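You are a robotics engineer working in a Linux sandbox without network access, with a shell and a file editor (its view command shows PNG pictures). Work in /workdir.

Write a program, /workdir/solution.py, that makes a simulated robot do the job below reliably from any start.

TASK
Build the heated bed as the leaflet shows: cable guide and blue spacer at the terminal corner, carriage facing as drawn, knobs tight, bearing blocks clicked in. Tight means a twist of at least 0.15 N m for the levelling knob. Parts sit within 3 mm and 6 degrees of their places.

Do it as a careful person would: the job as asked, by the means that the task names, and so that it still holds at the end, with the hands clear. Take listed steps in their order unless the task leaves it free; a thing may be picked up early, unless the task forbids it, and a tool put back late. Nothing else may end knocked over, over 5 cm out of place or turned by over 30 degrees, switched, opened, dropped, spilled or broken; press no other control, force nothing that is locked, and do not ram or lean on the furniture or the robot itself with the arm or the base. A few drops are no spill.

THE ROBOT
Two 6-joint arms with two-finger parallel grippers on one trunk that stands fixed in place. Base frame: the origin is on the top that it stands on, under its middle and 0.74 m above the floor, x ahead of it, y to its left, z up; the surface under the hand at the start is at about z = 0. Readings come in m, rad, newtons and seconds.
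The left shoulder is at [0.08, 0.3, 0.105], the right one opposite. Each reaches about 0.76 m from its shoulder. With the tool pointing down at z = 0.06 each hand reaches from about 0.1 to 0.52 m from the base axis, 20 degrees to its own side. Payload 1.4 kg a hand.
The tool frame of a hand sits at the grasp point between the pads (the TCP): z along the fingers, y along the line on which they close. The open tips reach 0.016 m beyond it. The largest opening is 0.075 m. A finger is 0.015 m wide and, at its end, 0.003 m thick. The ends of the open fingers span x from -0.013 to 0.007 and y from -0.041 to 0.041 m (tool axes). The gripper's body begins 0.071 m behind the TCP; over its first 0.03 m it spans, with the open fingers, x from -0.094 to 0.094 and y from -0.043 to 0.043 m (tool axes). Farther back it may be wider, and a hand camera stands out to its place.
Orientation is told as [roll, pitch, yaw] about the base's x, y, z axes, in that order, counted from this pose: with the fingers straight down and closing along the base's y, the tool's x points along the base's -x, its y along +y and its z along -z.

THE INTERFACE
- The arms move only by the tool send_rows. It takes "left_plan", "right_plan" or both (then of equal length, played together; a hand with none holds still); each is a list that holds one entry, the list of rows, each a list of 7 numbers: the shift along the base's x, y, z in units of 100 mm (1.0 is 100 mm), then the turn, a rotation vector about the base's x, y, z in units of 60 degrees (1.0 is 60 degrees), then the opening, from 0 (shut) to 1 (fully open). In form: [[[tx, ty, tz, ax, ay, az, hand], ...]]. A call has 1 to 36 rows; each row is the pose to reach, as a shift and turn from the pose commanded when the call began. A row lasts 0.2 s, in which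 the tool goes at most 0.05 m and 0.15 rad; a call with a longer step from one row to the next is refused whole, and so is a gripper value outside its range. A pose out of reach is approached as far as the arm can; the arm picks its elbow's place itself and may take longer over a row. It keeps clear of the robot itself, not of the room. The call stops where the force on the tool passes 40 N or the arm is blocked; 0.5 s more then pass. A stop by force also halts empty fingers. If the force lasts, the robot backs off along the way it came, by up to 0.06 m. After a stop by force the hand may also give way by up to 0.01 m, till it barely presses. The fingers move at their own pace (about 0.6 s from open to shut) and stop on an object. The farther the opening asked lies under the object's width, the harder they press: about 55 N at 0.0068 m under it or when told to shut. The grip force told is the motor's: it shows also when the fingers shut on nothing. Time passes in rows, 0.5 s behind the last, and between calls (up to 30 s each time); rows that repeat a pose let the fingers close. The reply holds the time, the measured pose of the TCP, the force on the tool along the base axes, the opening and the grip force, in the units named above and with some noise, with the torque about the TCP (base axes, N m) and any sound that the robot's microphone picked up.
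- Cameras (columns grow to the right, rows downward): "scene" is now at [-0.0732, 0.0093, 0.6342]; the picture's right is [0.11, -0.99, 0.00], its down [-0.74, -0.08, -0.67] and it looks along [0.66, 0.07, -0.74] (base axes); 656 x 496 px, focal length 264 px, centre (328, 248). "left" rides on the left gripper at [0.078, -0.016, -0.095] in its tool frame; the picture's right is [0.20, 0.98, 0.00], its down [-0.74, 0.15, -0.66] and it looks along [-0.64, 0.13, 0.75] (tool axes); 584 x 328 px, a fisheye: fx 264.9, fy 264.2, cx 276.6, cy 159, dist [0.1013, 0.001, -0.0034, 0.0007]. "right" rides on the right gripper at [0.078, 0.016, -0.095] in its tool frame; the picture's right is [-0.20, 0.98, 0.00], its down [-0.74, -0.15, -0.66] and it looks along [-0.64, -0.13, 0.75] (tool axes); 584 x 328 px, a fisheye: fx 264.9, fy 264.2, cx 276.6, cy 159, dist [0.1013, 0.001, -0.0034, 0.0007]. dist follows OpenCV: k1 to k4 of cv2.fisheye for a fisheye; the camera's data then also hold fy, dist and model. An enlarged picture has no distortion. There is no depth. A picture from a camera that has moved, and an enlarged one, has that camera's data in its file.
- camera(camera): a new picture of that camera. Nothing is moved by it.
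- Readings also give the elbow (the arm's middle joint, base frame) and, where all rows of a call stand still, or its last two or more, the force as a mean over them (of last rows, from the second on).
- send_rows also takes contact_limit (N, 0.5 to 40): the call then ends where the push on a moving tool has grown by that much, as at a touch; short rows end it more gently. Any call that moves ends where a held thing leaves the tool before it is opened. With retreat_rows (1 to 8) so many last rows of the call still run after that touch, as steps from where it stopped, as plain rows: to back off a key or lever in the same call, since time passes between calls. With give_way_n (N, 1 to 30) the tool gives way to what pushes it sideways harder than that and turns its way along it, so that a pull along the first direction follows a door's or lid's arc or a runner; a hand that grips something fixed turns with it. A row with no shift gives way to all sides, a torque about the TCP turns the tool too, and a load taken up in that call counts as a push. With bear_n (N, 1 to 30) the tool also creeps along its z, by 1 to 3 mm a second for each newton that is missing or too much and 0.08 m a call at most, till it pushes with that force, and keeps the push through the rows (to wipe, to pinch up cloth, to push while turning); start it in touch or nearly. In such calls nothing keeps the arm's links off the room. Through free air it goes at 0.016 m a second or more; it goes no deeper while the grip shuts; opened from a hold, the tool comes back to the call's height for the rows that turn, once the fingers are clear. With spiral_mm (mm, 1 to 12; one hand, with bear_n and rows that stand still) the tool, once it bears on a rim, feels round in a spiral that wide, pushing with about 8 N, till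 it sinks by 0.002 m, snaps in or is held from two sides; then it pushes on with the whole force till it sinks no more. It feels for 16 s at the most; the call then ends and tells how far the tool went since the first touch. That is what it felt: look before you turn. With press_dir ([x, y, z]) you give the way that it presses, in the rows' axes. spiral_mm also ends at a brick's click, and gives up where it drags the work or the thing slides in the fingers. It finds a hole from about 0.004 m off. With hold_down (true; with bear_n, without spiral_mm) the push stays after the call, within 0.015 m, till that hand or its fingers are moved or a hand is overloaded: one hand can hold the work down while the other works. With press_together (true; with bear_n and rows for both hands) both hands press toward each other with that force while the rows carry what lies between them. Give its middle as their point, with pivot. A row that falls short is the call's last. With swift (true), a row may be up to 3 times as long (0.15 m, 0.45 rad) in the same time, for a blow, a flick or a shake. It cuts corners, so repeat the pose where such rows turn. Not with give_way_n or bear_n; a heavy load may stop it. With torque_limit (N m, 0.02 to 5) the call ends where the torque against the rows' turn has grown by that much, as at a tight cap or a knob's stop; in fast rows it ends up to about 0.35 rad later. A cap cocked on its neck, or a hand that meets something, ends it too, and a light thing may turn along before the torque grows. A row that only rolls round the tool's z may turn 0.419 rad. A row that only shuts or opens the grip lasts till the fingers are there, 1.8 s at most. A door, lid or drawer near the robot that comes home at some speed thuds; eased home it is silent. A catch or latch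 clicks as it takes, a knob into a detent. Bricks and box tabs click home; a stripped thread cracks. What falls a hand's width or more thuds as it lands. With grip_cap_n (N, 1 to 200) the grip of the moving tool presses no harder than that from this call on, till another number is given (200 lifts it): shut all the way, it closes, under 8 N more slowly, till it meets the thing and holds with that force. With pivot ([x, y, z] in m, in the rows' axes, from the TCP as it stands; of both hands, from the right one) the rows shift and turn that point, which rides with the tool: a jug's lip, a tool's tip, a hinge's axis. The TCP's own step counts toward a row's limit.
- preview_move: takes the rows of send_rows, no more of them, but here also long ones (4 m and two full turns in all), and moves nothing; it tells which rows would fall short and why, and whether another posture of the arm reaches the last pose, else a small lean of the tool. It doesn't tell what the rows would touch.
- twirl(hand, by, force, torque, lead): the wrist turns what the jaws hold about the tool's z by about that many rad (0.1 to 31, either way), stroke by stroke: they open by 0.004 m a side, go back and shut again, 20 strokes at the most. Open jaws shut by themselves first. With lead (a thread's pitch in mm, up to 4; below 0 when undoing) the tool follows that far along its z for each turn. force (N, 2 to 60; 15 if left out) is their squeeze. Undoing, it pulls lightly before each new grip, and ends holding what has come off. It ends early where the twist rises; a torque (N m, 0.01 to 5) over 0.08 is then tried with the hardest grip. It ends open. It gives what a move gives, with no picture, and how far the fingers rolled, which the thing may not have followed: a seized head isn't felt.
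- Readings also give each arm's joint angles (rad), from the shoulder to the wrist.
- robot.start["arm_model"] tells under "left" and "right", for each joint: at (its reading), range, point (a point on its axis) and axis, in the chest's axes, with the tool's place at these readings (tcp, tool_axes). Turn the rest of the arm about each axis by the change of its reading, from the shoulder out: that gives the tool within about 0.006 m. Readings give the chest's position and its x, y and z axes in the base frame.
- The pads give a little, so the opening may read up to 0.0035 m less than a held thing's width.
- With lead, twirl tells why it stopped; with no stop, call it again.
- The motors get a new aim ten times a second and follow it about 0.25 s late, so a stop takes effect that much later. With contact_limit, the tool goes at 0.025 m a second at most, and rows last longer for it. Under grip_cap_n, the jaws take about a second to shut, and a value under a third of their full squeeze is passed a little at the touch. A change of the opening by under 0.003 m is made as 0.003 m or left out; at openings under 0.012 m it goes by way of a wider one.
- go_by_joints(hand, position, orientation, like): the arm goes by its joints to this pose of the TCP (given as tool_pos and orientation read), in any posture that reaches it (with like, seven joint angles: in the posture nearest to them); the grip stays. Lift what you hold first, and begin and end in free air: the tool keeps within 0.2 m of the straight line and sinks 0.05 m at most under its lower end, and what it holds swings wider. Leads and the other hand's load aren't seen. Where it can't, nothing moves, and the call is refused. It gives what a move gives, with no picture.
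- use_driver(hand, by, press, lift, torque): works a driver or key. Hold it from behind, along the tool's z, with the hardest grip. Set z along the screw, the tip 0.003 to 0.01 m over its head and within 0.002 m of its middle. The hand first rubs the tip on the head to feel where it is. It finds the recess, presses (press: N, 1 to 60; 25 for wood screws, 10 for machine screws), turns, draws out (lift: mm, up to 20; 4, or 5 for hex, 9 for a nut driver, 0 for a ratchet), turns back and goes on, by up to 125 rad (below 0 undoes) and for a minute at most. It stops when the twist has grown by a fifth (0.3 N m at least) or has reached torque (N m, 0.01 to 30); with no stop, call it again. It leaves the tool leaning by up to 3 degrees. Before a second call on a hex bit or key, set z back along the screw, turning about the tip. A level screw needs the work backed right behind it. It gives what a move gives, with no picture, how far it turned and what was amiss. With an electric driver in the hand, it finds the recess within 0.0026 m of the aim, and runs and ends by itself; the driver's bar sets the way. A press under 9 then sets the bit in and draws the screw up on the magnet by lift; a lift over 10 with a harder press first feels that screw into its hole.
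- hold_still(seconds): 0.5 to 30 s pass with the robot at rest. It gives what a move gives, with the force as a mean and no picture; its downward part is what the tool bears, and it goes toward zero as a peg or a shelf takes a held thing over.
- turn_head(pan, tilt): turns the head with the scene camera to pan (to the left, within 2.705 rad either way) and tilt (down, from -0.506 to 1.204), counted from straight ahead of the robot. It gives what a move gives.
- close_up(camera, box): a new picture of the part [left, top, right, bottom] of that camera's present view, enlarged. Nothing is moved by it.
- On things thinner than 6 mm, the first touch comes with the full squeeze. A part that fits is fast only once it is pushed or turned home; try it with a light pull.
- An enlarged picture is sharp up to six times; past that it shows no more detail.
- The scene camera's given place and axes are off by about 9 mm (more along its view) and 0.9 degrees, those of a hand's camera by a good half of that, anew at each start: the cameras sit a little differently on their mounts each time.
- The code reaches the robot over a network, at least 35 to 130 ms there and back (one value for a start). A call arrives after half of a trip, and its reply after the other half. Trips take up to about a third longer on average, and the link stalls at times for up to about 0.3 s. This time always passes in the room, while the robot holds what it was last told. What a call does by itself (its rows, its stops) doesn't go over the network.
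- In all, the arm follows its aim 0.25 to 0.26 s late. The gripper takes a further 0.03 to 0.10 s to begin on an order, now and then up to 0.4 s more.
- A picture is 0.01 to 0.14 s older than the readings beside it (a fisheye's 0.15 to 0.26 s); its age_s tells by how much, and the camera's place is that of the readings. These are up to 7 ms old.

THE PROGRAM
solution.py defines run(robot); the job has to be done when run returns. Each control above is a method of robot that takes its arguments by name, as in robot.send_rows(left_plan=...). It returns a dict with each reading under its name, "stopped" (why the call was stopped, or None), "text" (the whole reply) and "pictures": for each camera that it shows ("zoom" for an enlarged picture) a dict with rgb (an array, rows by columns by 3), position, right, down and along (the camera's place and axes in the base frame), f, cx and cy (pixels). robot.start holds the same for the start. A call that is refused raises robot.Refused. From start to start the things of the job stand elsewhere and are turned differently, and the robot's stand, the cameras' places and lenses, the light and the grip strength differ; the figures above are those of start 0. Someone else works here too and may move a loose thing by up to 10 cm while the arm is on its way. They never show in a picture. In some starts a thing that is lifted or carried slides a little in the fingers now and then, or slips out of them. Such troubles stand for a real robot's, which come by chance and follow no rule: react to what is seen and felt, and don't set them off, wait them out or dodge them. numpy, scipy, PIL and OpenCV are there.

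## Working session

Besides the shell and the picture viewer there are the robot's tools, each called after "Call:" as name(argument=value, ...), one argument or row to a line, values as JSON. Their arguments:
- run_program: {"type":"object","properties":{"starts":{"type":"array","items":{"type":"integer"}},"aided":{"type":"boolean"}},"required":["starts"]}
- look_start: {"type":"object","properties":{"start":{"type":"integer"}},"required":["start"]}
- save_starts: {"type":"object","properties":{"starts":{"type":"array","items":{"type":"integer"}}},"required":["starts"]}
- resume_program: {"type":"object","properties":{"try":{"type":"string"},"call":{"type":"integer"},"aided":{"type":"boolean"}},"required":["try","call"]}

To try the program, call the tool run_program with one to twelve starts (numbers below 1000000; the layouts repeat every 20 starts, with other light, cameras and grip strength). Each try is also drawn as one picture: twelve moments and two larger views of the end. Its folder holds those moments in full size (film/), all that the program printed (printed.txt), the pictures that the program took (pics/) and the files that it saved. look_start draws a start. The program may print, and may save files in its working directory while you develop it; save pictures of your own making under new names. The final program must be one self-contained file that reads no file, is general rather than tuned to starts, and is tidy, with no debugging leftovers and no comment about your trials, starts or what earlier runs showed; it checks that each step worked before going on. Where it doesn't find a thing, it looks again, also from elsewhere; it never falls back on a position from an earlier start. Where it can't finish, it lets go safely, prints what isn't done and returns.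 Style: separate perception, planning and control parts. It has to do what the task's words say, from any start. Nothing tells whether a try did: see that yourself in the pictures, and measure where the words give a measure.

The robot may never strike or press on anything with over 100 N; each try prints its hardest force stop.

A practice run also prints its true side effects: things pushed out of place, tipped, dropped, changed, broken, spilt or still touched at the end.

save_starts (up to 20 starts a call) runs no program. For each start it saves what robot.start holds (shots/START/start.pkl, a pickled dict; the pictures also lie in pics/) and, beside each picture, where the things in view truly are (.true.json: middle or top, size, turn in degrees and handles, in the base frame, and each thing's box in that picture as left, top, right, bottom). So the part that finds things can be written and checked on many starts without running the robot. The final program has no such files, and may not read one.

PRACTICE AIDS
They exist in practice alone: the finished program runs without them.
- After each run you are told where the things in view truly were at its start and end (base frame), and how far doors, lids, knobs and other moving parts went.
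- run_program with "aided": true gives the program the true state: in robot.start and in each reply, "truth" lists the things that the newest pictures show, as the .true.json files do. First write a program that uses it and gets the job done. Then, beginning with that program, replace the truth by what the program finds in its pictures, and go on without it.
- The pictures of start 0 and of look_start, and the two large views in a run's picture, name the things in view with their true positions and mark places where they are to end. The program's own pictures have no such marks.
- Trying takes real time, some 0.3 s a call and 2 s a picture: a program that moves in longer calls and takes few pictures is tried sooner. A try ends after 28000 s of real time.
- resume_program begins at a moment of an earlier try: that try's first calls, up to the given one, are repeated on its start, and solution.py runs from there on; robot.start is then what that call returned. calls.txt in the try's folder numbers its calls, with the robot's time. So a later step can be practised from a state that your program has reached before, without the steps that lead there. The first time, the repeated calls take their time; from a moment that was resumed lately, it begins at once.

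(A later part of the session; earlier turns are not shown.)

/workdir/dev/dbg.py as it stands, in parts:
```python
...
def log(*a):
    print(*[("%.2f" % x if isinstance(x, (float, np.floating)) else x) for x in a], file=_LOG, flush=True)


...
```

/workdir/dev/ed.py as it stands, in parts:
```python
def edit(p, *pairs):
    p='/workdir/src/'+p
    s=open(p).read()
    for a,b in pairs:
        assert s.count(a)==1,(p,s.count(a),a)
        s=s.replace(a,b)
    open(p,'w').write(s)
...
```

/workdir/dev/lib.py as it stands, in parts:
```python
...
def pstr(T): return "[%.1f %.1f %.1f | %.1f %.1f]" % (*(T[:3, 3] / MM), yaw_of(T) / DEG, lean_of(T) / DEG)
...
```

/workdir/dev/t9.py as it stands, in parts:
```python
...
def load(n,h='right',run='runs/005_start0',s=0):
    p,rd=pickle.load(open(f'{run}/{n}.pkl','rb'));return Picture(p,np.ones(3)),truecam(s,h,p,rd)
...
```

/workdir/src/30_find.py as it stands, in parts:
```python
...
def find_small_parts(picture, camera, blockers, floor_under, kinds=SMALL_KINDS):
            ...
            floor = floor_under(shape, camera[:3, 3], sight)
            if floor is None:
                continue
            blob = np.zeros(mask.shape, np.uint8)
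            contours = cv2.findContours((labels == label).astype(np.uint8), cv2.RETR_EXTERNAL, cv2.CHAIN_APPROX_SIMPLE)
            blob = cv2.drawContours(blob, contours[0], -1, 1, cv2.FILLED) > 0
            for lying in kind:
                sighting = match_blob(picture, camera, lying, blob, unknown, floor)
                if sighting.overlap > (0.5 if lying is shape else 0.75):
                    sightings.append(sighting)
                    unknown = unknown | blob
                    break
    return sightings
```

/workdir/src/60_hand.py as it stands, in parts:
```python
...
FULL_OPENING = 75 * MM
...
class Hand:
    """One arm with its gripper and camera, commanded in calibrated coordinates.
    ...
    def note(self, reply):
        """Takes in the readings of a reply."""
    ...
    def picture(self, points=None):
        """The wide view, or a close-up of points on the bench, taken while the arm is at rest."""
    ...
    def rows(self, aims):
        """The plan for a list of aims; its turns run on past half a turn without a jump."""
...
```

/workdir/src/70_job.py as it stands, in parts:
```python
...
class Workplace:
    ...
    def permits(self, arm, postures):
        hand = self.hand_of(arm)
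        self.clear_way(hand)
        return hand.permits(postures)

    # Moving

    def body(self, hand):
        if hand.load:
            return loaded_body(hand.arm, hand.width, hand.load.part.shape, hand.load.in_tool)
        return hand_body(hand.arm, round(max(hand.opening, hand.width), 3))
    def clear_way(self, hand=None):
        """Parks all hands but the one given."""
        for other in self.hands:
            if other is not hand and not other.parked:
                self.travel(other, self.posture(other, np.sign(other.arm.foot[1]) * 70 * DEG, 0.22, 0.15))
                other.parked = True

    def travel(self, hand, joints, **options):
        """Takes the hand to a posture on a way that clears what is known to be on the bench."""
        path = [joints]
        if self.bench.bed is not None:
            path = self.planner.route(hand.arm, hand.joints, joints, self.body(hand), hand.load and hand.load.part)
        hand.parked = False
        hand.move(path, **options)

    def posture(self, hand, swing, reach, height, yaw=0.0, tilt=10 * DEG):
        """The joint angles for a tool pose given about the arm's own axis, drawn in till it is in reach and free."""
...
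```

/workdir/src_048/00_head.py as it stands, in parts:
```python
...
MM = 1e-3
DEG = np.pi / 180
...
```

```bash
cd /workdir/dev && cat > /tmp/e1.py <<'EOF'
from ed import *
edit('70_job.py',
('''            self.clear_way(hand)
            swing *= -np.sign(hand.arm.foot[1]) * DEG
            self.travel(hand, self.posture(hand, swing, reach, 0.15, 0, tilt * DEG), hold=2)
            wide = hand.picture()
''','''            self.clear_way(hand)
            swing *= -np.sign(hand.arm.foot[1]) * DEG
            try:
                self.travel(hand, self.posture(hand, swing, reach, 0.15, 0, tilt * DEG), hold=2)
            except Trouble:
                continue
            wide = hand.picture()
'''))
edit('30_find.py',('(0.5 if lying is shape else 0.75)','(0.5 if lying is shape else 0.65)'))
EOF
PYTHONPATH=$PYTHONPATH:. python3 /tmp/e1.py; cd /workdir; grep -n "knob" runs/052_start161/log.txt | awk -F: '$1>0' | sed -n 1,400p | cut -c1-150 | grep -n -i "leg\|seat\|TROUBLE" | head -50; cat src/60_hand.py | head -270
```

```text
1:274:leg knob 1 right 0 15.00 [542.7 -300.0 0.0 | 15.0 0.0] relay [485.0 -400.0 0.0 | -30.0 0.0] 0.77 0.82
7:302:leg knob 1 right 0 -35.00 [484.6 -399.4 0.0 | -29.9 0.0] relay [485.0 -350.0 19.6 | 18.1 80.0] -1.01 -0.07
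14:932:leg knob 4 right 0 22.00 [353.0 -166.5 0.0 | 0.0 0.0]  [284.9 134.7 25.0 | 118.6 0.0] 0.66 0.18
26:1002:  seat knob 4 [-0.06  0.01  5.09  0.13 -0.39 -0.36] 0.95
63:1117:  seat knob 4 [-0.16 -0.5   1.07 -0.72  0.73 24.64] 0.98
65:1119:leg knob 1 left 0 28.00 [465.0 -108.0 0.0 | 0.0 0.0]  [455.2 129.4 25.0 | 28.1 0.0] -0.28 0.34
69:1129:leg knob 1 right 0 8.00 [470.0 -107.4 0.0 | 44.1 0.0] relay [210.0 50.0 0.0 | 60.0 0.0] 0.84 0.92
70:1133:TROUBLE install the knob is not seen where it was 
71:1142:leg knob 1 right 0 8.00 [500.8 -367.4 0.0 | 15.0 0.0] relay [210.0 -50.0 0.0 | 60.0 0.0] 0.93 0.95
81:1155:leg knob 1 right 180 42.00 [473.9 -352.7 0.0 | -162.0 0.0] relay [460.0 -400.0 6.3 | 60.0 77.0] 0.07 -0.32
91:1168:leg knob 1 right 0 8.00 [474.5 -352.3 0.0 | 18.0 0.0] relay [435.0 -450.0 0.0 | -120.0 0.0] 0.86 0.61
104:1203:leg knob 1 right 0 15.00 [523.5 -139.4 0.0 | 15.0 0.0] relay [210.0 -25.0 0.0 | 60.0 0.0] 0.70 0.86
111:1236:leg knob 1 left 0 8.00 [209.7 -24.6 0.0 | 59.9 0.0]  [455.2 129.4 25.0 | 28.1 0.0] 0.92 0.77
122:1284:  seat knob 1 [-0.91  0.6   4.27 -0.35 -0.57  0.11] 0.90
159:1407:  seat knob 1 [-0.04  0.22 -0.07 -0.94  0.4   6.53] 0.89
161:1409:leg knob 3 right 0 8.00 [352.2 -364.7 0.0 | 0.0 0.0]  [281.8 -31.0 25.0 | 56.8 0.0] 0.70 0.93
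173:1473:  seat knob 3 [ 0.22 -0.16  5.9  -1.3  -0.51 29.63] 1.00
210:1585:  seat knob 3 [  0.2   -0.17   0.85  -0.74  -0.92 -13.96] 1.00
212:1587:leg knob 2 right 0 15.00 [349.2 -394.9 -0.0 | 15.0 0.0]  [447.8 -40.0 25.0 | -34.1 0.0] 0.85 0.39
213:1591:TROUBLE install the knob is not seen where it was 
214:1597:leg knob 2 right -90 8.00 [429.4 -447.1 0.0 | 60.0 0.0] relay [360.0 -425.0 0.0 | 150.0 0.0] -0.57 -0.84
223:1629:leg knob 2 right 180 50.00 [360.2 -424.6 0.0 | 149.9 0.0] relay [360.0 -425.0 6.5 | 60.0 85.0] -0.06 -0.10
233:1644:leg knob 2 right 0 8.00 [357.5 -428.7 0.0 | -29.6 0.0] relay [360.0 -425.0 0.0 | -120.0 0.0] 0.94 0.63
246:1682:leg knob 2 right 0 -35.00 [360.0 -424.7 0.0 | -120.0 0.0] relay [360.0 -425.0 6.4 | -30.0 80.0] -0.41 -0.20
249:1688:leg knob 2 right 0 -35.00 [357.9 -421.7 0.0 | -120.4 0.0] relay [360.0 -425.0 6.4 | -30.0 80.0] -0.41 -0.20
258:1717:leg knob 2 right 0 15.00 [341.9 -414.0 0.0 | -29.5 0.0]  [447.8 -40.0 25.0 | -34.1 0.0] 0.85 0.39
269:1754:  seat knob 2 [-0.13  0.16 -0.14 -0.5   0.1   0.16] 0.97
339:1978:TROUBLE install the knob 2 does not get tight 
343:1992:  seat knob 2 [ 0.51  0.18  0.45 -0.58  0.21  1.72] 0.99


# ----------------------------------------------------------------------------
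# Control
# ----------------------------------------------------------------------------

FULL_OPENING = 75 * MM
ROW_SHIFT, ROW_TURN, MOST_ROWS = 40 * MM, 0.142, 36
TOUCH = 5.5
WIDE_VIEW = [70, 0, 490, 260]
# Half the backlash of each joint; the weight of the arm holds the second and third to one side.
PLAY = np.array([0.17, 0, 0, 0.08, 0.13, 0.15]) * DEG
# How far each motor trails its command through friction, and how much more for each metre of reach.
DRAG, DRAG_BY_REACH = np.array([[0.26, 0.27, 0.48, 0.58, 0.55, 0.38], [0, 1.25, 0, 0, 0, 0]]) * DEG


def read_pose(reading, side):
    rotation = Rotation.from_euler("xyz", reading[side + "_orientation"]).as_matrix()
    return pose(reading[side + "_tool_pos"], rotation=rotation @ FINGERS_DOWN)


class Hand:
    """One arm with its gripper and camera, commanded in calibrated coordinates.

    Three sets of angles are kept: the aim that the motors were given, the motors
    as they read, and the joints, which follow the motors with some backlash.
    """

    def __init__(self, robot, side):
        self.robot, self.side = robot, side
        self.lens = {key: value for key, value in robot.start["pictures"][side].items() if key != "rgb"}
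        mount = invert(read_pose(robot.start, side)) @ camera_pose(self.lens)
        self.arm = Arm(robot.start["arm_model"][side], np.array(robot.start["chest position"]), mount)
        self.gains = white_balance(robot.start["pictures"][side]["rgb"][:120, 150:420])
        self.opening, self.load, self.parked, self.snaps = FULL_OPENING, None, False, 0
        self.joints, self.sag = self.arm.home, np.zeros(6)
        self.note(robot.start)
        self.aim = self.motors

    def note(self, reply):
        """Takes in the readings of a reply."""
        self.reply = reply  #dbg
        self.snaps += "snap" in str(reply.get("heard"))
        self.width = reply[self.side + "_gripper_width"]
        self.force = np.array(reply[self.side + "_contact_force"])
        self.twist = reply[self.side + "_ft_torque"][2]
        self.motors = np.array(reply[self.side + "_joint angles"])[JOINTS]
        self.sharpen(read_pose(reply, self.side))

    def sharpen(self, read_tool):
        """Refines the motors' rounded readings by the tool's read pose."""
        tool = self.arm.true_tool(self.motors) @ invert(self.arm.read_tool(self.motors)) @ read_tool
        self.motors = self.arm.solve(tool, self.motors)[0][0]
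        self.joints = np.clip(self.joints, self.motors - PLAY, self.motors + PLAY)

    @property
    def tool(self):
        return self.arm.true_tool(self.joints)

    @property
    def camera(self):
        return self.tool @ self.arm.mount

    @property
    def tips(self):
        return apply(self.tool, FINGER_TIP * UP)

    def holds(self):
        """Whether the fingers are still on their load."""
        return bool(self.load) and self.width > 0.5 * self.load.width and self.opening == 0

    def own_solids(self):
        """The fingers in the camera's frame."""
        return placed(fingers(self.width), invert(self.arm.mount))

    def picture(self, points=None):
        """The wide view, or a close-up of points on the bench, taken while the arm is at rest."""
        view = WIDE_VIEW if points is None else fisheye_box(self.lens, apply(invert(self.camera), points))
        for _ in range(3):
            before = self.tool
            picture = Picture(self.robot.close_up(camera=self.side, box=view)["pictures"]["zoom"], self.gains)
            self.sharpen(picture.read_pose @ invert(self.arm.read_mount))
            if np.linalg.norm(difference(self.tool, before)[:3]) < 0.4 * MM:
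                break
        return picture

    def rows(self, aims):
        """The plan for a list of aims; its turns run on past half a turn without a jump."""
        start, rows, last = self.arm.read_tool(self.aim), [], np.zeros(3)
        for tool in self.arm.read_tool(np.array(aims)):
            shift, turn = np.split(difference(tool, start), 2)
            last = min(turn, turn - 2 * np.pi * unit(turn), key=lambda other: np.linalg.norm(other - last))
            rows.append(np.r_[shift / 0.1, last / (60 * DEG), self.opening / FULL_OPENING].tolist())
        return {self.side + "_plan": [rows]}

    def send(self, aims, **options):
        """Sends one row for each aim; returns why the call was stopped, if it was."""
        try:
            reply = self.robot.send_rows(**self.rows(aims), **options)
        except self.robot.Refused as refusal:
            raise Trouble(f"the {self.side} hand's move was refused: {refusal}") from refusal
        self.note(reply)
        behind = difference(self.arm.read_tool(aims[-1]), self.arm.read_tool(self.motors))
        # Far behind its aim with nothing in the way, the arm has given that aim up.
        given_up = np.linalg.norm(behind * np.repeat([1, 0.2], 3)) > 0.12 and np.linalg.norm(self.force) < 14
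        short = given_up or "out of reach" in reply["text"]
        stopped = reply["stopped"] or ("the arm fell short" if short else None)
        self.aim = self.motors if stopped else aims[-1]
        trace(self, aims, options)  #dbg
        return stopped

    def permits(self, postures):
        """Whether the robot would let the arm go through these postures."""
        ahead = np.r_[postures[0][0], self.arm.home[1:5], postures[0][5]]
        try:
            text = self.robot.preview_move(**self.rows([*np.linspace(self.aim, ahead, 4)[1:], *postures]))["text"]
        except self.robot.Refused:
            return False
        short = re.search(r"fall short: row ([\d, ]+)", text)
        log("      preview", pstr(self.arm.true_tool(postures[-1])), text[:150])  #dbg
        return not short or max(map(int, re.findall(r"\d+", short[1]))) <= 3

    def drag(self, joints):
        return DRAG + DRAG_BY_REACH * ground_gap(self.arm.read_tool(joints), pose(self.arm.foot))

    def next_aim(self, aim, joints, target):
        """The aim that takes the joints on to a target.

        It leads each joint by its backlash and friction.  On a short way, where
        that lead is already there, the joint sticks and is pushed harder.
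        """
        way, band = target - joints, PLAY + self.drag(target)
        sense, short = np.sign(way) * (abs(way) > 0.03 * DEG), abs(way).max() < 2.5 * DEG
        led = target + self.sag + sense * band * np.where(abs(way) < 0.5 * DEG, 0.8, 1)
        pushed = aim + 0.65 * way
        if short:
            return np.where(sense * (led - pushed) > 0, led, pushed)
        return np.where(sense, led, np.clip(pushed, led - band, led + band))

    def line(self, start, end, pace):
        """The aims, one for each row, on the way from one aim to another."""
        probe = self.arm.read_tool(np.linspace(start, end, 9))
        steps = np.array([difference(b, a) for a, b in zip(probe, probe[1:])])
        longest = np.maximum(np.linalg.norm(steps[:, :3], axis=1) / ROW_SHIFT,
                             np.linalg.norm(steps[:, 3:], axis=1) / ROW_TURN).max()
        return list(np.linspace(start, end, 2 + int(8 * longest / pace))[1:])

    def follow(self, path, hold=0, pace=1.0, **options):
        """Moves along rows of joint angles; returns why it was stopped, if it was."""
        aims = [self.aim]
        for joints, target in zip([self.joints, *path], path):
            aims += self.line(aims[-1], self.next_aim(aims[-1], joints, target), pace)
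        aims += aims[-1:] * hold
        for first in range(1, len(aims), MOST_ROWS):
            stopped = self.send(aims[first:first + MOST_ROWS], **options)
            if stopped:
                return stopped
        self.sag += 0.5 * (abs(target - joints) > 2 * DEG) * (target - self.joints)
        return None

    def move(self, path, **options):
        """Moves along rows of joint angles, where nothing should be met."""
        stopped = self.follow(path, **options)
        if stopped:
            raise Trouble(f"the {self.side} hand was stopped: {stopped}")

    def shift(self, change, **options):
        """Moves the tool by a shift and a turn."""
        count = 1 + int(np.linalg.norm(change[:3]) / (25 * MM))
        tools = [advanced(self.tool, change * share) for share in np.arange(1, count + 1) / count]
        self.move(self.arm.postures(tools, self.joints), **options)

    def go(self, goal, **options):
        """Moves straight to a pose near by."""
        self.shift(difference(goal, self.tool), **options)

    def rise(self, height):
        """Lifts the fingertips straight up by most of the height; far out, the tool leans outward for it."""
        axis, tips = np.cross(unit((self.tool[:3, 3] - self.arm.foot) * [1, 1, 0]), UP), pose(FINGER_TIP * UP)
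        goals = np.array([advanced(self.tool @ tips, np.r_[share * height * UP, lean * DEG * axis]) @ invert(tips)
                          for share in (1, 0.7) for lean in (0, 2, 4, 7, 10, 15, 20, -5, -10)])
        room = self.arm.solve(goals, self.joints)[1]
        goal = goals[np.argmax(room >= min(0.04, room.max()))]
        for _ in range(3):
            if difference(goal, self.tool)[2] > 4 * MM:
                self.go(goal)

    def centre(self, goal, tolerance, calls, points=FINGER_TIP * UP, slack=np.inf):
        """Brings points of the tool over their goals, and to within slack of their height; returns whether they are."""
        for call in range(calls + 1):
            miss = difference(goal, self.tool)
            aside = np.linalg.norm((apply(goal, points) - apply(self.tool, points))[..., :2], axis=-1).max()
            if abs(miss[2]) < slack or miss[2] < 0 and self.force[2] > TOUCH:
                miss[2] = 0
            if aside < tolerance and not miss[2] or call == calls:
                return aside < tolerance and not miss[2]
            self.shift(miss)

    def lower(self, goal, step, push=TOUCH, play=0.0):
        """Sinks in steps to the goal, keeping over it within play; returns False if it meets something first."""
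        for _ in range(40):
            miss = difference(goal, self.tool)
            if miss[2] > -0.7 * MM:
                return True
            if self.force[2] > push:
                break
            aside = miss[:2] - unit(miss[:2]) * min(play, np.linalg.norm(miss[:2]))
            self.shift(np.r_[aside, max(-step, min(miss[2], -1.5 * MM)), miss[3:]])
        return False

    def press(self, goal, push):
        """Presses down harder and harder, keeping the goal's bearing; returns whether something snapped in."""
        before = self.snaps
        for _ in range(30):
            miss = difference(goal, self.tool)
            aside = miss[:2] - unit(miss[:2]) * min(MM, np.linalg.norm(miss[:2]))
            target = advanced(self.tool, np.r_[aside, -6 * MM, miss[3:]])
            stopped = self.send([self.aim + self.arm.postures(target, self.joints)[0] - self.joints])
            if stopped or self.snaps > before or self.force[2] > push:
                break
        self.relax()
        return self.snaps > before

    def relax(self):
        """Aims the motors at where they are, so that the tool presses on nothing."""
        self.send(self.line(self.aim, self.motors + self.sag, 0.6))

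    def grip(self, opening, **options):
        """Sets the fingers' opening and waits for them."""
        self.opening = float(np.clip(opening, 0, FULL_OPENING))
        self.send([self.aim], **options)


class Head:
    """The scene camera; its error on the mount is taken from a sight of the bed."""

    def __init__(self, robot):
        self.robot, self.error, self.gains = robot, np.eye(4), None

    def turn(self, pan, tilt):
        self.robot.turn_head(pan=float(pan), tilt=float(tilt))

    def wide(self):
        data = self.robot.camera(camera="scene")["pictures"]["scene"]
        if self.gains is None:
            plain = Picture(data, np.ones(3))
            cells = apply(invert(plain.read_pose), bench_grid())
            self.gains = white_balance(plain.colours(plain.pixels(cells))[plain.shows(cells)])
        return Picture(data, self.gains)

    def zoom(self, wide, middle, times):
        """A close-up around a pixel of the wide picture."""
        half = wide.size / times / 2
        middle = np.clip(middle, half, wide.size - half)
        view = [int(value) for value in np.r_[middle - half, middle + half]]
        return Picture(self.robot.close_up(camera="scene", box=view)["pictures"]["zoom"], self.gains)

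    def camera(self, picture):
        return picture.read_pose @ self.error
```

```bash
cd /workdir; sed -n 1717,1756p runs/052_start161/log.txt | cut -c1-170 | grep "fit knob"; sed -n 1409,1475p runs/052_start161/log.txt | cut -c1-170 | grep "fit knob"
```

```text
  fit knob ['d551'] [342.3 -412.9 0.0 | 15.0 0.0] -> [342.9 -413.6 -2.1 | 8.6 0.4] 0.98 271 [0.04 0.04 0.06]
  fit knob ['d552'] [342.3 -412.9 0.0 | 25.0 0.0] -> [342.9 -413.5 -2.0 | 38.6 0.4] 0.97 266 [0.02 0.05 0.06]
  fit knob ['d553'] [342.3 -412.9 0.0 | 35.0 0.0] -> [342.9 -413.5 -2.0 | 38.6 0.4] 0.97 266 [0.02 0.05 0.06]
  fit knob ['d554'] [342.9 -413.6 -2.1 | -21.4 0.0] -> [343.3 -414.5 -2.3 | -21.6 0.4] 0.99 292 [0.06 0.02 0.05]
  fit knob ['d555'] [449.5 -40.6 48.2 | -34.3 0.2] -> [449.3 -40.9 48.1 | -34.2 0.2] 0.95 202 [0.08 0.02 0.07]
  fit knob ['d559'] [447.5 -40.5 37.5 | -34.2 0.1] -> [447.4 -40.4 37.6 | -34.2 0.1] 0.96 230 [0.08 0.02 0.07]
  fit knob ['d566'] [447.3 -39.9 28.4 | -93.9 0.2] -> [447.5 -39.7 26.1 | -93.8 0.5] 0.97 204 [0.04 0.06 0.06]
  fit knob ['d567'] [447.3 -39.9 28.4 | -83.9 0.2] -> [447.6 -39.8 26.0 | -93.8 0.4] 0.96 200 [0.04 0.06 0.07]
  fit knob ['d568'] [447.3 -39.9 28.4 | -73.9 0.2] -> [447.6 -39.8 26.0 | -63.9 0.4] 0.96 199 [0.06 0.03 0.07]
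  fit knob ['d446'] [353.0 -365.3 0.0 | 0.0 0.0] -> [352.7 -366.1 -2.6 | 4.4 0.3] 0.87 174 [0.03 0.05 0.08]
  fit knob ['d447'] [353.0 -365.3 0.0 | 10.0 0.0] -> [352.7 -366.1 -2.6 | 4.4 0.3] 0.88 175 [0.03 0.05 0.08]
  fit knob ['d448'] [353.0 -365.3 0.0 | 20.0 0.0] -> [352.7 -366.1 -2.6 | 34.4 0.3] 0.88 177 [0.04 0.04 0.08]
  fit knob ['d449'] [352.7 -366.1 -2.6 | -85.6 0.0] -> [353.3 -366.1 -2.1 | -85.5 0.3] 0.95 218 [0.05 0.02 0.05]
  fit knob ['d450'] [283.4 -27.5 48.0 | 56.9 0.5] -> [283.9 -27.4 48.3 | 56.9 0.6] 0.95 209 [0.06 0.03 0.06]
  fit knob ['d454'] [280.9 -29.7 38.4 | 56.4 0.1] -> [280.8 -29.8 38.5 | 56.3 0.1] 0.96 241 [0.06 0.02 0.06]
  fit knob ['d458'] [283.2 -27.2 37.5 | 56.8 0.5] -> [283.3 -27.1 37.4 | 56.8 0.6] 0.96 230 [0.06 0.02 0.06]
  fit knob ['d465'] [281.3 -29.2 26.6 | -93.2 0.3] -> [281.1 -29.5 30.3 | -93.6 1.1] 0.99 240 [0.05 0.05 0.07]
  fit knob ['d466'] [281.3 -29.2 26.6 | -83.2 0.3] -> [281.1 -29.5 30.3 | -93.6 1.1] 0.99 240 [0.05 0.05 0.07]
  fit knob ['d467'] [281.3 -29.2 26.6 | -73.2 0.3] -> [281.2 -29.4 30.2 | -63.6 1.0] 1.00 241 [0.03 0.06 0.07]
```

```bash
cd /workdir; ls runs/052_start161 | grep -E "d551|d554|d566|d446|d449|d465"; cat dev/mont.py; python3 dev/mont.py 3 520 runs/052_start161/d551*.jpg runs/052_start161/d554*.jpg runs/052_start161/d566*.jpg runs/052_start161/d446*.jpg runs/052_start161/d449*.jpg runs/052_start161/d465*.jpg
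```

```text
d446_knob.jpg
d449_knob.jpg
d465_knob.jpg
d551_knob.jpg
d554_knob.jpg
d566_knob.jpg
import sys,numpy as np
from PIL import Image
def mont(ims,cols,size=None,out='/workdir/pics/m.png'):
    ims=[Image.open(i).convert('RGB') if isinstance(i,str) else Image.fromarray(i) for i in ims]
    if size: ims=[i.resize((size,int(i.size[1]*size/i.size[0])),Image.LANCZOS) for i in ims]
    w=max(i.size[0] for i in ims);h=max(i.size[1] for i in ims)
    W=Image.new('RGB',(w*cols,h*((len(ims)+cols-1)//cols)))
    for k,i in enumerate(ims): W.paste(i,(k%cols*w,k//cols*h))
    W.save(out)
if __name__=='__main__': mont(sys.argv[3:],int(sys.argv[1]),int(sys.argv[2]))
```

View /workdir/pics/m.png

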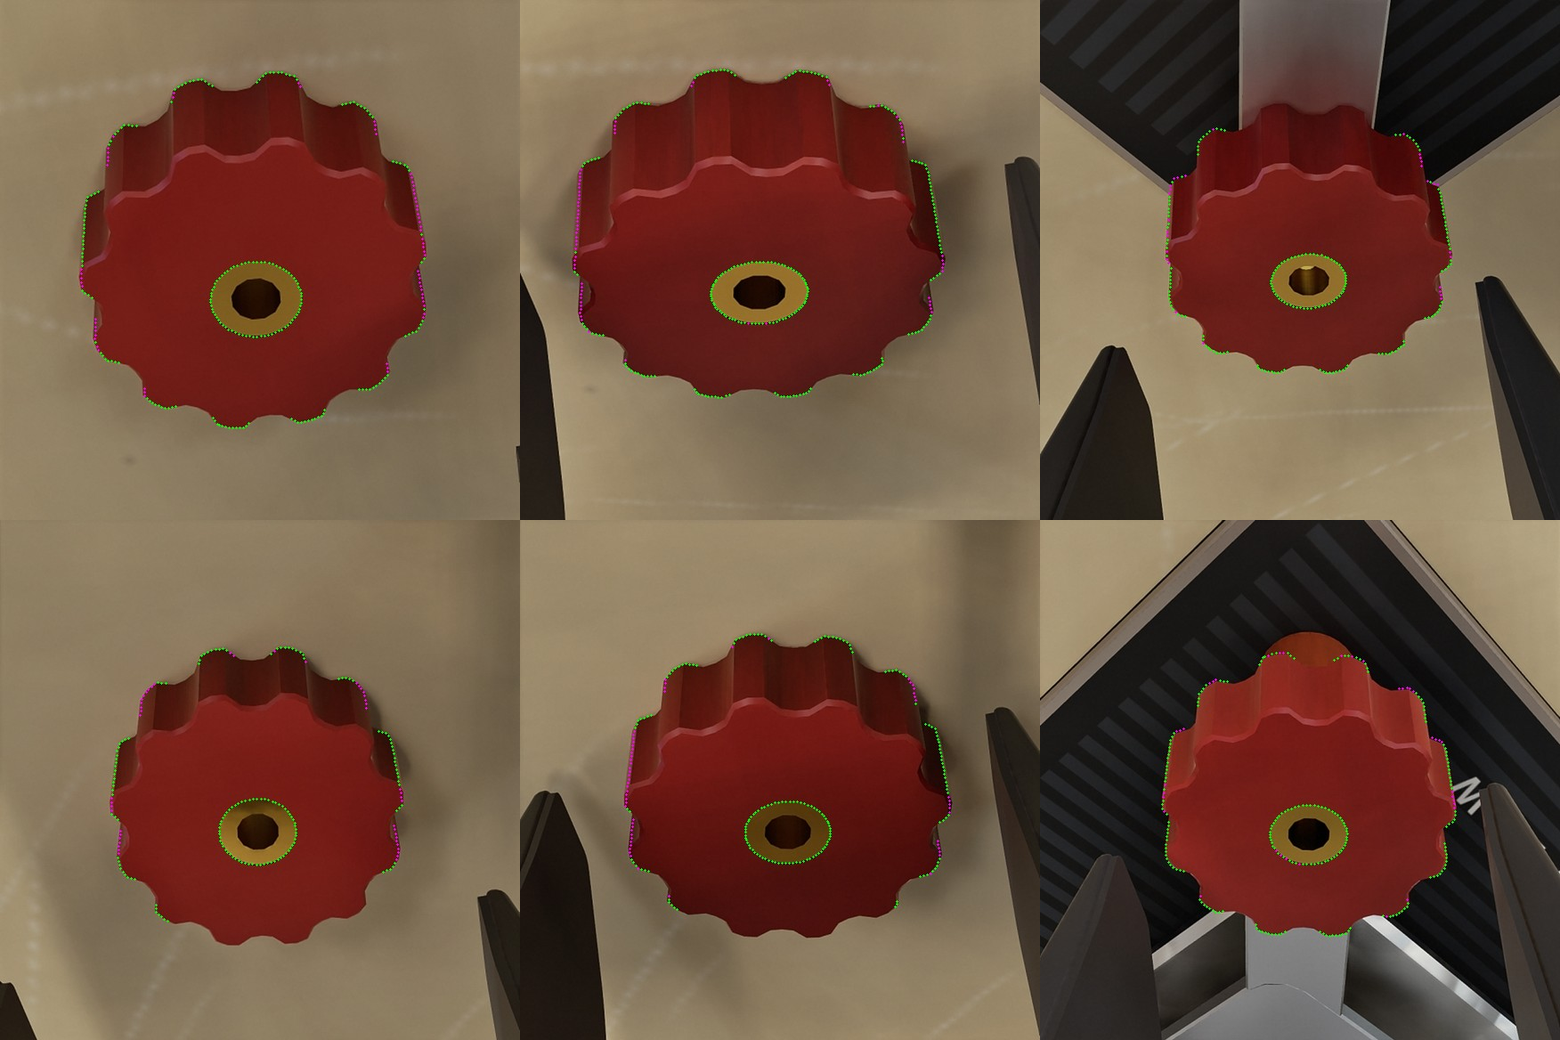

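```bash
cd /workdir; cat dev/x16.py dev/x19.py; sed -n 1,200p dev/dbg.py; cat dev/sum.sh; cat dev/build.py
```

```text
def run(robot):
    job = begin(robot)
    try:
        undone = job.build()
        job.leave()
        print("undone", undone)
        checkpoint(job, "end")
        verdict(job)
    except Exception:
        log(traceback.format_exc())
        print("failed")


def run(robot):
    job = begin(robot)
    try:
        if not CK:
            job.persist(job.prepare)
            tip_some(job, int(abs(job.bench.bed[0, 3]) * 1e5))
            checkpoint(job, "tipped")
            job.resumed = 1
        undone = job.build()
        job.leave()
        print("undone", undone)
        checkpoint(job, "end")
        verdict(job)
    except Exception:
        log(traceback.format_exc())
        print("failed")


import pickle, time, traceback
from PIL import Image
np.set_printoptions(precision=2, suppress=True, linewidth=200)
_LOG = open("log.txt", "a")
_T0 = time.time()
_N = [0, 0]
LAST = [None]


def log(*a):
    print(*[("%.2f" % x if isinstance(x, (float, np.floating)) else x) for x in a], file=_LOG, flush=True)


def pstr(T):
    return "[%.1f %.1f %.1f | %.1f %.1f]" % (*(T[:3, 3] / MM), yaw_of(T) / DEG, lean_of(T) / DEG)


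def trace(hand, aims, options):
    r = hand.reply
    T = hand.tool
    log("   .%d t%.1f %s n%d lag%s at%s y%.1f F%s w%.1f/%.0f" % (_N[1], r["time"], hand.side[0], len(aims), ((hand.aim - hand.motors) / DEG).round(1), (T[:3, 3] / MM).round(1), tool_yaw(T) / DEG, hand.force, hand.width / MM, r[hand.side + "_finger_force"]), "Tz%.2f" % r[hand.side + "_ft_torque"][2],
        options or "", (r["stopped"] or "")[:90], [l for l in r["text"].splitlines() if not re.match(r"time|left_|right_|chest|head|stops so|stopped|\w+ joints allow", l)] or "")


def shot(name, pic, *fits):
    im = pic.rgb.clip(0, 255).astype("u1").copy()
    for T, outline, blockers in fits:
        for r in match_edges(pic, T, outline, list(blockers), 3):
            u = pic.pixels(apply(T, r[:3]))
            cv2.circle(im, tuple(int(v) for v in u.round()), 1, (0, 255, 0) if r[7] > 0 and abs((u - r[3:5]) @ r[5:7]) < 1.2 else (255, 0, 255), -1)
    _N[0] += 1
    Image.fromarray(im).save("d%03d_%s.jpg" % (_N[0], name.replace(" ", "_")), quality=90)
    return "d%03d" % _N[0]


class Counted:
    def __init__(s, robot):
        s._r = robot
        s.start = robot.start
        s.Refused = robot.Refused

    def __getattr__(s, k):
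        f = getattr(s._r, k)

        def g(**kw):
            r = f(**kw)
            _N[1] += 1
            LAST[0] = r
            return r
        return g


for _k, _s in enumerate(TIPPED_SHAPES): _s.name = "t%d %s" % (_k, _s.upright.name)
_SHAPES = {s.name: s for s in (BED, CARRIAGE) + SMALL_SHAPES + TIPPED_SHAPES}
_SAVED = []
_DONE = []


def _pack(x, job):
    if isinstance(x, Shape):
        return ("@shape", x.name)
    if isinstance(x, Arm):
        return ("@arm", [h.arm for h in job.hands].index(x))
    if isinstance(x, Part):
        return ("@part", x.shape.name, x.pose)
    if isinstance(x, Slot):
        return ("@slot", x.name)
    if isinstance(x, tuple) and hasattr(x, "_fields"):
        return ("@nt", type(x).__name__, [_pack(v, job) for v in x])
    return x


def _unpack(x, job):
    if isinstance(x, tuple) and x and isinstance(x[0], str):
        if x[0] == "@shape":
            return _SHAPES[x[1]]
        if x[0] == "@arm":
            return job.hands[x[1]].arm
        if x[0] == "@part":
            return Part(_SHAPES[x[1]], x[2])
        if x[0] == "@slot":
            return slot_named(job, x[1])
        if x[0] == "@nt":
            return globals()[x[1]](*[_unpack(v, job) for v in x[2]])
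    return x


def slot_named(job, name):
    return next(s for step in job.bench.steps for s in step if s.name == name)


def checkpoint(job, name):
    """state as plain data, for resume_program"""
    d = dict(calls=_N[1], time=max(h.reply.get("time", 0) for h in job.hands), bed=job.bench.bed, leaflet=job.bench.leaflet, head=(job.head.error, job.head.gains),
             loose=[(p.shape.name, p.pose) for p in job.bench.loose], mounted=[s.name for s in job.bench.mounted], done=list(_DONE), upset=job.upset, pressed=[s.name for s in job.bench.mounted if s.pressed_home],
             hands=[dict(errors=h.arm.errors, aim=h.aim, sag=h.sag, joints=h.joints, opening=h.opening, parked=h.parked, width=h.width, load=_pack(h.load, job)) for h in job.hands])
    if not _SAVED:
        _SAVED.append(1)
        pickle.dump(job.robot.start, open("ck_start.pkl", "wb"))
    pickle.dump(d, open("ck_%s.pkl" % name.replace(" ", "_"), "wb"))
    log("CHECKPOINT", name, "calls", _N[1], "time", d["time"], "real %.0f" % (time.time() - _T0))


def restore(robot, start, d):
    reply = robot.start
    robot.start = start
    _N[1] = d["calls"]
    job = Job(robot)
    job.bench.bed, job.bench.leaflet = d["bed"], d["leaflet"]
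    job.head.error, job.head.gains = d["head"]
    job.bench.loose += [Part(_SHAPES[n], p) for n, p in d["loose"]]
    job.bench.mounted |= {slot_named(job, n) for n in d["mounted"]}
    _DONE.extend(d.get("done", d["mounted"]))
    for n in d.get("pressed", []):
        slot_named(job, n).pressed_home = True
    job.resumed, job.upset = 1, d.get("upset", False)
    reply = robot.hold_still(seconds=0.5)
    for h, e in zip(job.hands, d["hands"]):
        h.arm.set_errors(e["errors"])
        h.opening, h.parked, h.load, h.joints = e["opening"], e["parked"], _unpack(e.get("load"), job), e["joints"]
        h.note(reply)
        h.aim, h.sag = e["aim"], e["sag"]
    return job


def begin(robot):
    robot = Counted(robot)
    if CK:
        return restore(robot, *CK)
    return Job(robot)


def truth_knob():
    return [(x["name"][:3], x["centre"], x["yaw"], x["tilt"]) for x in (LAST[0].get("truth") or []) if ("knob" in x["name"] or "heated" in x["name"]) and x["centre"][2] > 0.01]


_FITS = open("fits.pkl", "ab")


def keepfit(tag, hand, shape, guess, pictures, blockers, leeway, reaches):
    pickle.dump(dict(tag=tag, shape=shape.name, guess=guess, camera=hand.camera, tool=hand.tool, gains=hand.gains, leeway=leeway, reaches=reaches,
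                     blockers=[b.corners.astype("f4") for b in blockers], pics=[(p.f, *(p.middle + 0.5), *p.read_pose[:3, 3]) for p in pictures]), _FITS)
    _FITS.flush()


def verdict(job):
    """errors of the finished bed from the truth, in aided runs"""
    job.head.turn(0, 1.0)
    T = job.robot.camera(camera="scene").get("truth") or []
    pickle.dump(T, open("truth_end.pkl", "wb"))
#!/bin/bash
# sum.sh run : short summary of each try
for d in runs/$1*; do echo "$d: $(grep -c STALL $d/log.txt) stalls; $(grep -c relay $d/log.txt) relaylegs; $(grep CHECKPOINT $d/log.txt | tail -1)"; grep "TROUBLE" $d/log.txt | uniq -c | cut -c1-150; done
"""build.py [extra.py ...] [ck.pkl]: dev build (with debug, optionally with an embedded checkpoint); build.py final: stripped"""
import sys,glob,re,os,pickle,zlib,base64
import numpy as np
os.chdir('/workdir')
files=sorted(glob.glob('src/*.py'))
if sys.argv[1:]==['final']:
    s=''.join(open(f).read() for f in files)
    s=''.join(l for l in s.splitlines(True) if '#dbg' not in l).replace('#fin ','')
else:
    s=''.join(open(f).read() for f in files+['dev/dbg.py']+[a for a in sys.argv[1:] if a.endswith('.py')])
    ck=[a for a in sys.argv[1:] if a.endswith('.pkl')]
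    if ck:
        d=pickle.load(open(ck[0],'rb')); st=pickle.load(open(os.path.dirname(ck[0])+'/ck_start.pkl','rb'))
        st.pop('truth',None)
        for k,p in st['pictures'].items():
            r=np.zeros_like(p['rgb']); 
            if k!='scene': r[:120,150:420]=p['rgb'][:120,150:420]
            p['rgb']=r
        blob=base64.b64encode(zlib.compress(pickle.dumps((st,d)))).decode()
        s+='\nimport base64, zlib\nCK = pickle.loads(zlib.decompress(base64.b64decode("%s")))\n'%blob
        print('resume at call',d['calls'],'of',os.path.dirname(ck[0]))
    else: s+='\nCK = None\n'
compile(s,'solution.py','exec');open('solution.py','w').write(s);print(len(s.splitlines()),'lines')
```

```bash
cd /workdir; ls runs | grep 153; grep -n -B3 -A12 "TROUBLE" runs/048_start153/log.txt | cut -c1-220 | head -70
```

```text
048_start153
148-   .130 t155.5 r n1 lag[-0.  -0.8 -0.8  0.7 -0.3  0. ] at[ 311.2 -348.4   33.5] y-15.6 F[ 1.3  0.9 -2.1] w14.2/6 Tz-0.02   
149-CHECKPOINT held blue spacer calls 130 time 155.50 real 253
150-   .131 t158.6 r n12 lag[0. 0. 0. 0. 0. 0.] at[186.4 -72.4  52.5] y59.9 F[ 0.  -1.8  2. ] w0.0/36 Tz0.01  stopped in row 12 (right hand): the held thing left the tool; the commanded pose is now th 
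151:TROUBLE install the right hand was stopped: stopped in row 12 (right hand): the held thing left the tool; the commanded pose is now the measured one 
152-CHECKPOINT trouble 131 calls 131 time 158.60 real 256
153-   .132 t159.4 r n1 lag[-0.1  0.1 -0.1 -0.1  0.1 -0.1] at[186.4 -72.5  52.8] y60.1 F[-1.7 -1.9 -0.5] w0.0/36 Tz-0.03   
154-   .133 t160.5 r n1 lag[-0.   0.2 -0.2  0.  -0.1 -0.1] at[186.2 -73.   52.5] y60.1 F[-1.6 -0.9 -0.4] w6.0/0 Tz-0.03   
155-   .134 t161.3 r n1 lag[-0.5 -0.9 -0.9  1.1 -0.1 -0.6] at[186.7 -72.1  73.1] y60.1 F[-0.6  0.6 -3.1] w6.0/0 Tz0.00   
156-  parts d049 [('kn', '[199.4 -139.5 0.0 | 0.0 0.0]'), ('kn', '[441.2 -128.2 0.0 | 15.0 0.0]'), ('be', '[512.2 -90.2 0.0 | 60.0 0.0]'), ('bl', '[231.2 -139.0 0.0 | 0.0 0.0]')]
157-   .137 t167.6 r n17 lag[-0.2 -0.7 -0.5  0.7  0.2 -0.4] at[ 133.2 -508.5  150.5] y-70.1 F[ 1.4 -0.3 -1.2] w6.0/0 Tz-0.05   
158-      preview [224.7 -141.8 13.0 | 180.0 165.0] every row is in reach
159-leg blue spacer left 0 15.00 [231.2 -139.0 0.0 | 0.0 0.0]  [411.6 131.9 8.0 | 1.6 0.0] -0.35 -0.33
160-   .139 t173.9 l n27 lag[ 0.5  1.3 -1.7  0.7  0.2  0.6] at[ 229.2 -135.1   73. ] y-0.0 F[-1.7  4.7 -1. ] w30.4/0 Tz-0.06   
161-   .140 t175.0 l n2 lag[ 0.3 -0.7 -0.1 -0.6 -0.9  0.1] at[ 228.3 -139.1   59.4] y0.2 F[ 1.7 -4.8  0.4] w30.4/0 Tz-0.03   
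162-  parts d050 [('kn', '[202.8 -140.2 0.0 | 0.0 0.0]'), ('kn', '[362.6 -279.9 0.0 | 15.0 0.0]'), ('kn', '[421.4 -350.9 0.0 | 0.0 0.0]'), ('kn', '[452.7 -127.9 0.0 | 15.0 0.0]'), ('be', '[526.1 -89.1 -0.0 | 60.0 0.0]'),
163-  fit blue spacer ['d051'] [236.0 -139.2 0.0 | 0.0 0.0] -> [231.5 -140.2 3.7 | 0.0 0.6] 0.59 120 [0.08 0.03 0.09]
164:TROUBLE install the blue spacer is not seen where it was 
165-CHECKPOINT trouble 143 calls 143 time 175.00 real 282
166-   .144 t176.5 l n1 lag[ 0.1  0.7 -1.7  0.8 -0.3  0.2] at[ 228.2 -138.8   57.2] y0.2 F[ 0.4 -1.1  0.1] w30.4/0 Tz0.00   
167-   .145 t177.4 l n1 lag[ 0.1  0.7 -1.7  0.8 -0.4  0.1] at[ 228.2 -138.9   57.3] y0.2 F[-0.2 -0.5  0. ] w36.4/0 Tz-0.04   
168-   .146 t178.2 l n1 lag[-0.1  1.8 -2.1  1.1 -0.5 -0.4] at[ 227.8 -138.    75.5] y0.2 F[-3.6  9.4 -3. ] w36.4/0 Tz0.02   
169-  parts d052 [('kn', '[201.6 -140.5 0.0 | 0.0 0.0]'), ('kn', '[358.9 -278.3 0.0 | 15.0 0.0]'), ('kn', '[416.1 -347.8 0.0 | 15.0 0.0]'), ('kn', '[448.8 -127.9 0.0 | 0.0 0.0]'), ('be', '[521.3 -89.9 0.0 | 60.0 0.0]'), 
170-      preview [227.6 -141.3 13.0 | 165.0 165.0] every row is in reach
171-leg blue spacer left 0 15.00 [234.1 -139.5 0.0 | 0.0 0.0]  [411.6 131.9 8.0 | 1.6 0.0] -0.85 -0.33
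172-   .150 t181.4 l n2 lag[-0.4 -0.  -1.3  0.3 -1.1 -0.9] at[ 229.3 -139.8   76.4] y-14.7 F[  5.1 -12.1   3.4] w30.4/0 Tz0.07   
173-   .151 t182.5 l n2 lag[-0.2  0.  -1.3  0.2 -1.2 -0.8] at[ 230.3 -138.8   62.2] y-14.9 F[-0.5 -2.1  0.4] w30.4/0 Tz0.05   
174-  parts d053 [('kn', '[202.4 -141.4 0.0 | 0.0 0.0]'), ('kn', '[362.2 -280.5 0.0 | 15.0 0.0]'), ('kn', '[420.7 -351.2 0.0 | 0.0 0.0]'), ('kn', '[451.4 -133.5 0.0 | 0.0 0.0]'), ('be', '[546.0 -218.2 -0.0 | 15.0 0.0]'),
175-  fit blue spacer ['d054'] [235.9 -140.4 0.0 | 0.0 0.0] -> [231.4 -140.3 3.3 | 0.0 0.5] 0.60 119 [0.11 0.02 0.11]
176:TROUBLE install the blue spacer is not seen where it was 
177-CHECKPOINT trouble 154 calls 154 time 182.50 real 296
178-   .155 t184.0 l n1 lag[-0.   0.7 -1.6  0.5 -0.5 -0.3] at[ 230.3 -139.    64.5] y-14.9 F[ 0.1 -0.1 -0.7] w30.4/0 Tz-0.02   
179-   .156 t184.9 l n1 lag[-0.1  0.7 -1.7  0.5 -0.5 -0.2] at[ 230.2 -138.9   64.4] y-14.9 F[-0.6  1.4 -1.3] w36.4/0 Tz-0.03   
180-   .157 t185.8 l n1 lag[ 0.   1.3 -2.2  1.1 -0.5 -0.2] at[ 229.6 -138.    76.8] y-14.9 F[-1.8  7.2 -3.8] w36.4/0 Tz-0.02   
181-  parts d055 [('kn', '[201.8 -141.8 0.0 | 0.0 0.0]'), ('kn', '[360.5 -280.1 0.0 | 15.0 0.0]'), ('kn', '[418.8 -350.5 0.0 | 0.0 0.0]'), ('kn', '[447.9 -130.0 0.0 | 15.0 0.0]'), ('be', '[546.5 -219.7 0.0 | 30.0 0.0]'),
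182-   .160 t192.7 l n27 lag[-0.6 -0.7  0.7  0.3 -1.1 -1.3] at[140.4 514.1 156.6] y70.3 F[1.7 3.1 2.2] w36.4/0 Tz0.04   
183-bed d056 [328.6 46.3 -0.0 | -88.5 0.0] 1.00
184-  tile d057 []
185-  tile d058 []
186-  tile d059 [('kn', '[443.0 -127.2 -0.0 | 0.0 0.0]'), ('kn', '[407.1 -340.7 -0.0 | 15.0 0.0]'), ('kn', '[352.7 -273.5 -0.0 | 15.0 0.0]'), ('kn', '[199.9 -139.6 -0.0 | 0.0 0.0]'), ('be', '[592.0 -319.8 0.0 | 165.0 0.0
187-  tile d060 [('kn', '[407.3 -340.5 -0.0 | 0.0 0.0]'), ('kn', '[352.5 -273.4 -0.0 | 15.0 0.0]')]
188-  tile d061 []
--
192-   .171 t205.3 l n2 lag[-0.1 -1.8  1.3 -1.2 -0.1  0. ] at[ 222.6 -136.5   56.9] y-0.3 F[ 2.1 -6.6  0.1] w30.4/0 Tz-0.06   
193-  parts d062 [('kn', '[204.2 -140.3 0.0 | 0.0 0.0]'), ('kn', '[366.7 -280.9 0.0 | 15.0 0.0]'), ('kn', '[426.4 -352.7 -0.0 | 15.0 0.0]'), ('kn', '[452.3 -128.1 0.0 | 0.0 0.0]'), ('be', '[609.3 -325.2 -0.0 | 165.0 0.0]
194-  fit blue spacer ['d063'] [239.2 -139.1 0.0 | 0.0 0.0] -> [232.0 -140.2 3.6 | -0.0 0.3] 0.55 114 [0.12 0.02 0.08]
195:TROUBLE install the blue spacer is not seen where it was 
196-CHECKPOINT trouble 174 calls 174 time 205.30 real 335
197-   .175 t207.2 l n1 lag[ 0.  -0.6  0.7 -0.8 -0.5 -0.4] at[ 222.4 -135.3   56.2] y-0.3 F[-2.3  8.9 -3.1] w30.4/0 Tz0.04   
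198-   .176 t208.0 l n1 lag[-0.  -0.5  0.7 -0.7 -0.4 -0.4] at[ 222.4 -135.4   56.7] y-0.3 F[-1.   1.5  0. ] w36.4/0 Tz0.02   
199-   .177 t208.9 l n1 lag[-0.2  0.2 -0.3 -0.1 -0.5 -0.7] at[ 221.5 -131.6   71.7] y-0.2 F[-3.3  9.3 -3. ] w36.4/0 Tz0.04   
200-  parts d064 [('kn', '[202.1 -141.1 0.0 | 0.0 0.0]'), ('kn', '[362.1 -280.2 0.0 | 15.0 0.0]'), ('kn', '[420.1 -350.7 0.0 | 15.0 0.0]'), ('kn', '[450.0 -128.9 0.0 | 0.0 0.0]'), ('be', '[602.3 -324.3 -0.0 | 165.0 0.0]'
201-      preview [230.0 -143.8 13.0 | -165.0 165.0] every row is in reach
202-leg blue spacer left 0 15.00 [236.4 -140.1 0.0 | 0.0 0.0]  [411.3 133.6 8.0 | 1.5 0.0] -0.76 -0.33
203-   .181 t212.3 l n3 lag[-0.1  0.7 -0.3 -0.  -0.9  0.2] at[ 233.9 -138.9   62.7] y15.0 F[-4.2 12.  -3.3] w30.0/0 Tz-0.11   
204-   .182 t213.4 l n2 lag[ 0.3  0.3  0.8 -1.  -0.2  0.1] at[ 234.2 -140.6   49.9] y15.0 F[ 0.2 -2.   1.7] w30.0/0 Tz-0.01   
205-  parts d065 [('kn', '[200.8 -138.3 0.0 | 0.0 0.0]'), ('kn', '[358.8 -277.6 0.0 | 15.0 0.0]'), ('be', '[598.2 -323.1 -0.0 | 165.0 0.0]'), ('be', '[544.9 -219.9 0.0 | 0.0 0.0]'), ('or', '[334.5 -214.6 0.0 | 0.0 0.0]')
206-  fit blue spacer ['d066'] [234.0 -137.5 0.0 | 0.0 0.0] -> [230.1 -139.6 3.6 | 0.0 0.3] 0.56 122 [0.06 0.03 0.07]
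207:TROUBLE install the blue spacer is not seen where it was 
208-CHECKPOINT trouble 184 calls 184 time 213.40 real 349
209-   .185 t214.8 l n1 lag[ 0.2 -0.5  0.6 -0.8 -0.4 -0.3] at[ 234.4 -140.6   50.1] y15.0 F[-2.3  5.3 -2.9] w30.0/0 Tz0.05   
210-   .186 t215.9 l n1 lag[ 0.2 -0.2  0.5 -0.3 -0.4 -0.2] at[ 234.8 -141.5   51.4] y15.0 F[ 1.  -3.3  1. ] w36.0/0 Tz0.04   
211-   .187 t216.8 l n1 lag[-0.1 -0.8 -0.3  0.  -0.6 -0.5] at[ 234.1 -140.3   77.4] y14.9 F[ 2.3 -9.5  1.6] w36.0/0 Tz0.07   
212-  parts d067 [('kn', '[201.8 -139.6 0.0 | 0.0 0.0]'), ('kn', '[361.0 -278.4 0.0 | 15.0 0.0]'), ('be', '[608.4 -325.1 0.0 | 165.0 0.0]'), ('be', '[550.4 -217.8 0.0 | 15.0 0.0]'), ('or', '[336.4 -215.4 0.0 | 0.0 0.0]')
213-      preview [228.2 -141.5 13.0 | 180.0 165.0] every row is in reach
214-leg blue spacer left 0 15.00 [234.7 -138.7 0.0 | 0.0 0.0]  [411.3 133.6 8.0 | 1.5 0.0] -1.16 -0.33
215-   .191 t220.1 l n2 lag[ 0.1  0.9 -0.2 -0.8 -1.  -0.9] at[ 231.1 -140.2   77.9] y0.1 F[-3.  11.4 -3.4] w30.0/0 Tz0.02   
216-   .192 t221.2 l n2 lag[-0.3 -0.8 -0.2 -0.7 -0.7 -0.7] at[ 229.4 -136.9   56.8] y-0.0 F[ 1.1 -5.6  0.6] w30.0/0 Tz0.02   
217-  parts d068 [('kn', '[203.4 -140.5 0.0 | 0.0 0.0]'), ('kn', '[364.4 -280.0 0.0 | 15.0 0.0]'), ('kn', '[423.4 -351.1 -0.0 | 0.0 0.0]'), ('kn', '[453.1 -127.4 0.0 | 15.0 0.0]'), ('be', '[527.1 -88.1 0.0 | 60.0 0.0]'),
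218-  fit blue spacer ['d069'] [236.8 -139.4 -0.0 | 0.0 0.0] -> [231.9 -140.3 4.0 | 0.0 0.5] 0.65 133 [0.08 0.02 0.09]
219-      preview [225.3 -143.1 13.0 | -180.0 165.0] every row is in reach
```

```bash
cd /workdir; cat > dev/dropper.py <<'EOF'


_DROP = dict(count=0, rng=None)
_send = Hand.send


def _dropping_send(self, aims, **options):
    """practice only: lets a carried part fall somewhere on its way"""
    if _DROP["rng"] is None:
        _DROP["rng"] = np.random.default_rng(int(abs(self.reply["right_tool_pos"][1]) * 1e4) + int(self.reply["time"] * 10))
    rng = _DROP["rng"]
    if self.load and self.opening == 0 and len(aims) >= 6 and _DROP["count"] < 5 and rng.random() < 0.33:
        _DROP["count"] += 1
        k = int(rng.integers(3, len(aims) + 1)) if rng.random() < 0.5 else int(rng.integers(max(3, len(aims) - 5), len(aims) + 1))
        plan = self.rows(aims[:k])
        for row in plan[self.side + "_plan"][0][-2:]:
            row[6] = min(1.0, (self.width + 8 * MM) / FULL_OPENING)
        self.note(self.robot.send_rows(**plan))
        self.aim = aims[k - 1]
        log("EMULATED DROP", self.load.part.shape.name, "row", k, "of", len(aims), pstr(self.tool @ self.load.in_tool))
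        self.opening = min(FULL_OPENING, self.width + 2 * MM)
        _send(self, [self.aim])
        self.opening = 0.0
        _send(self, [self.aim])
        self.aim = self.motors
        return "the held thing left the tool"
    return _send(self, aims, **options)


Hand.send = _dropping_send
EOF
python3 dev/build.py dev/dropper.py dev/x16.py
```

```text
2514 lines
```

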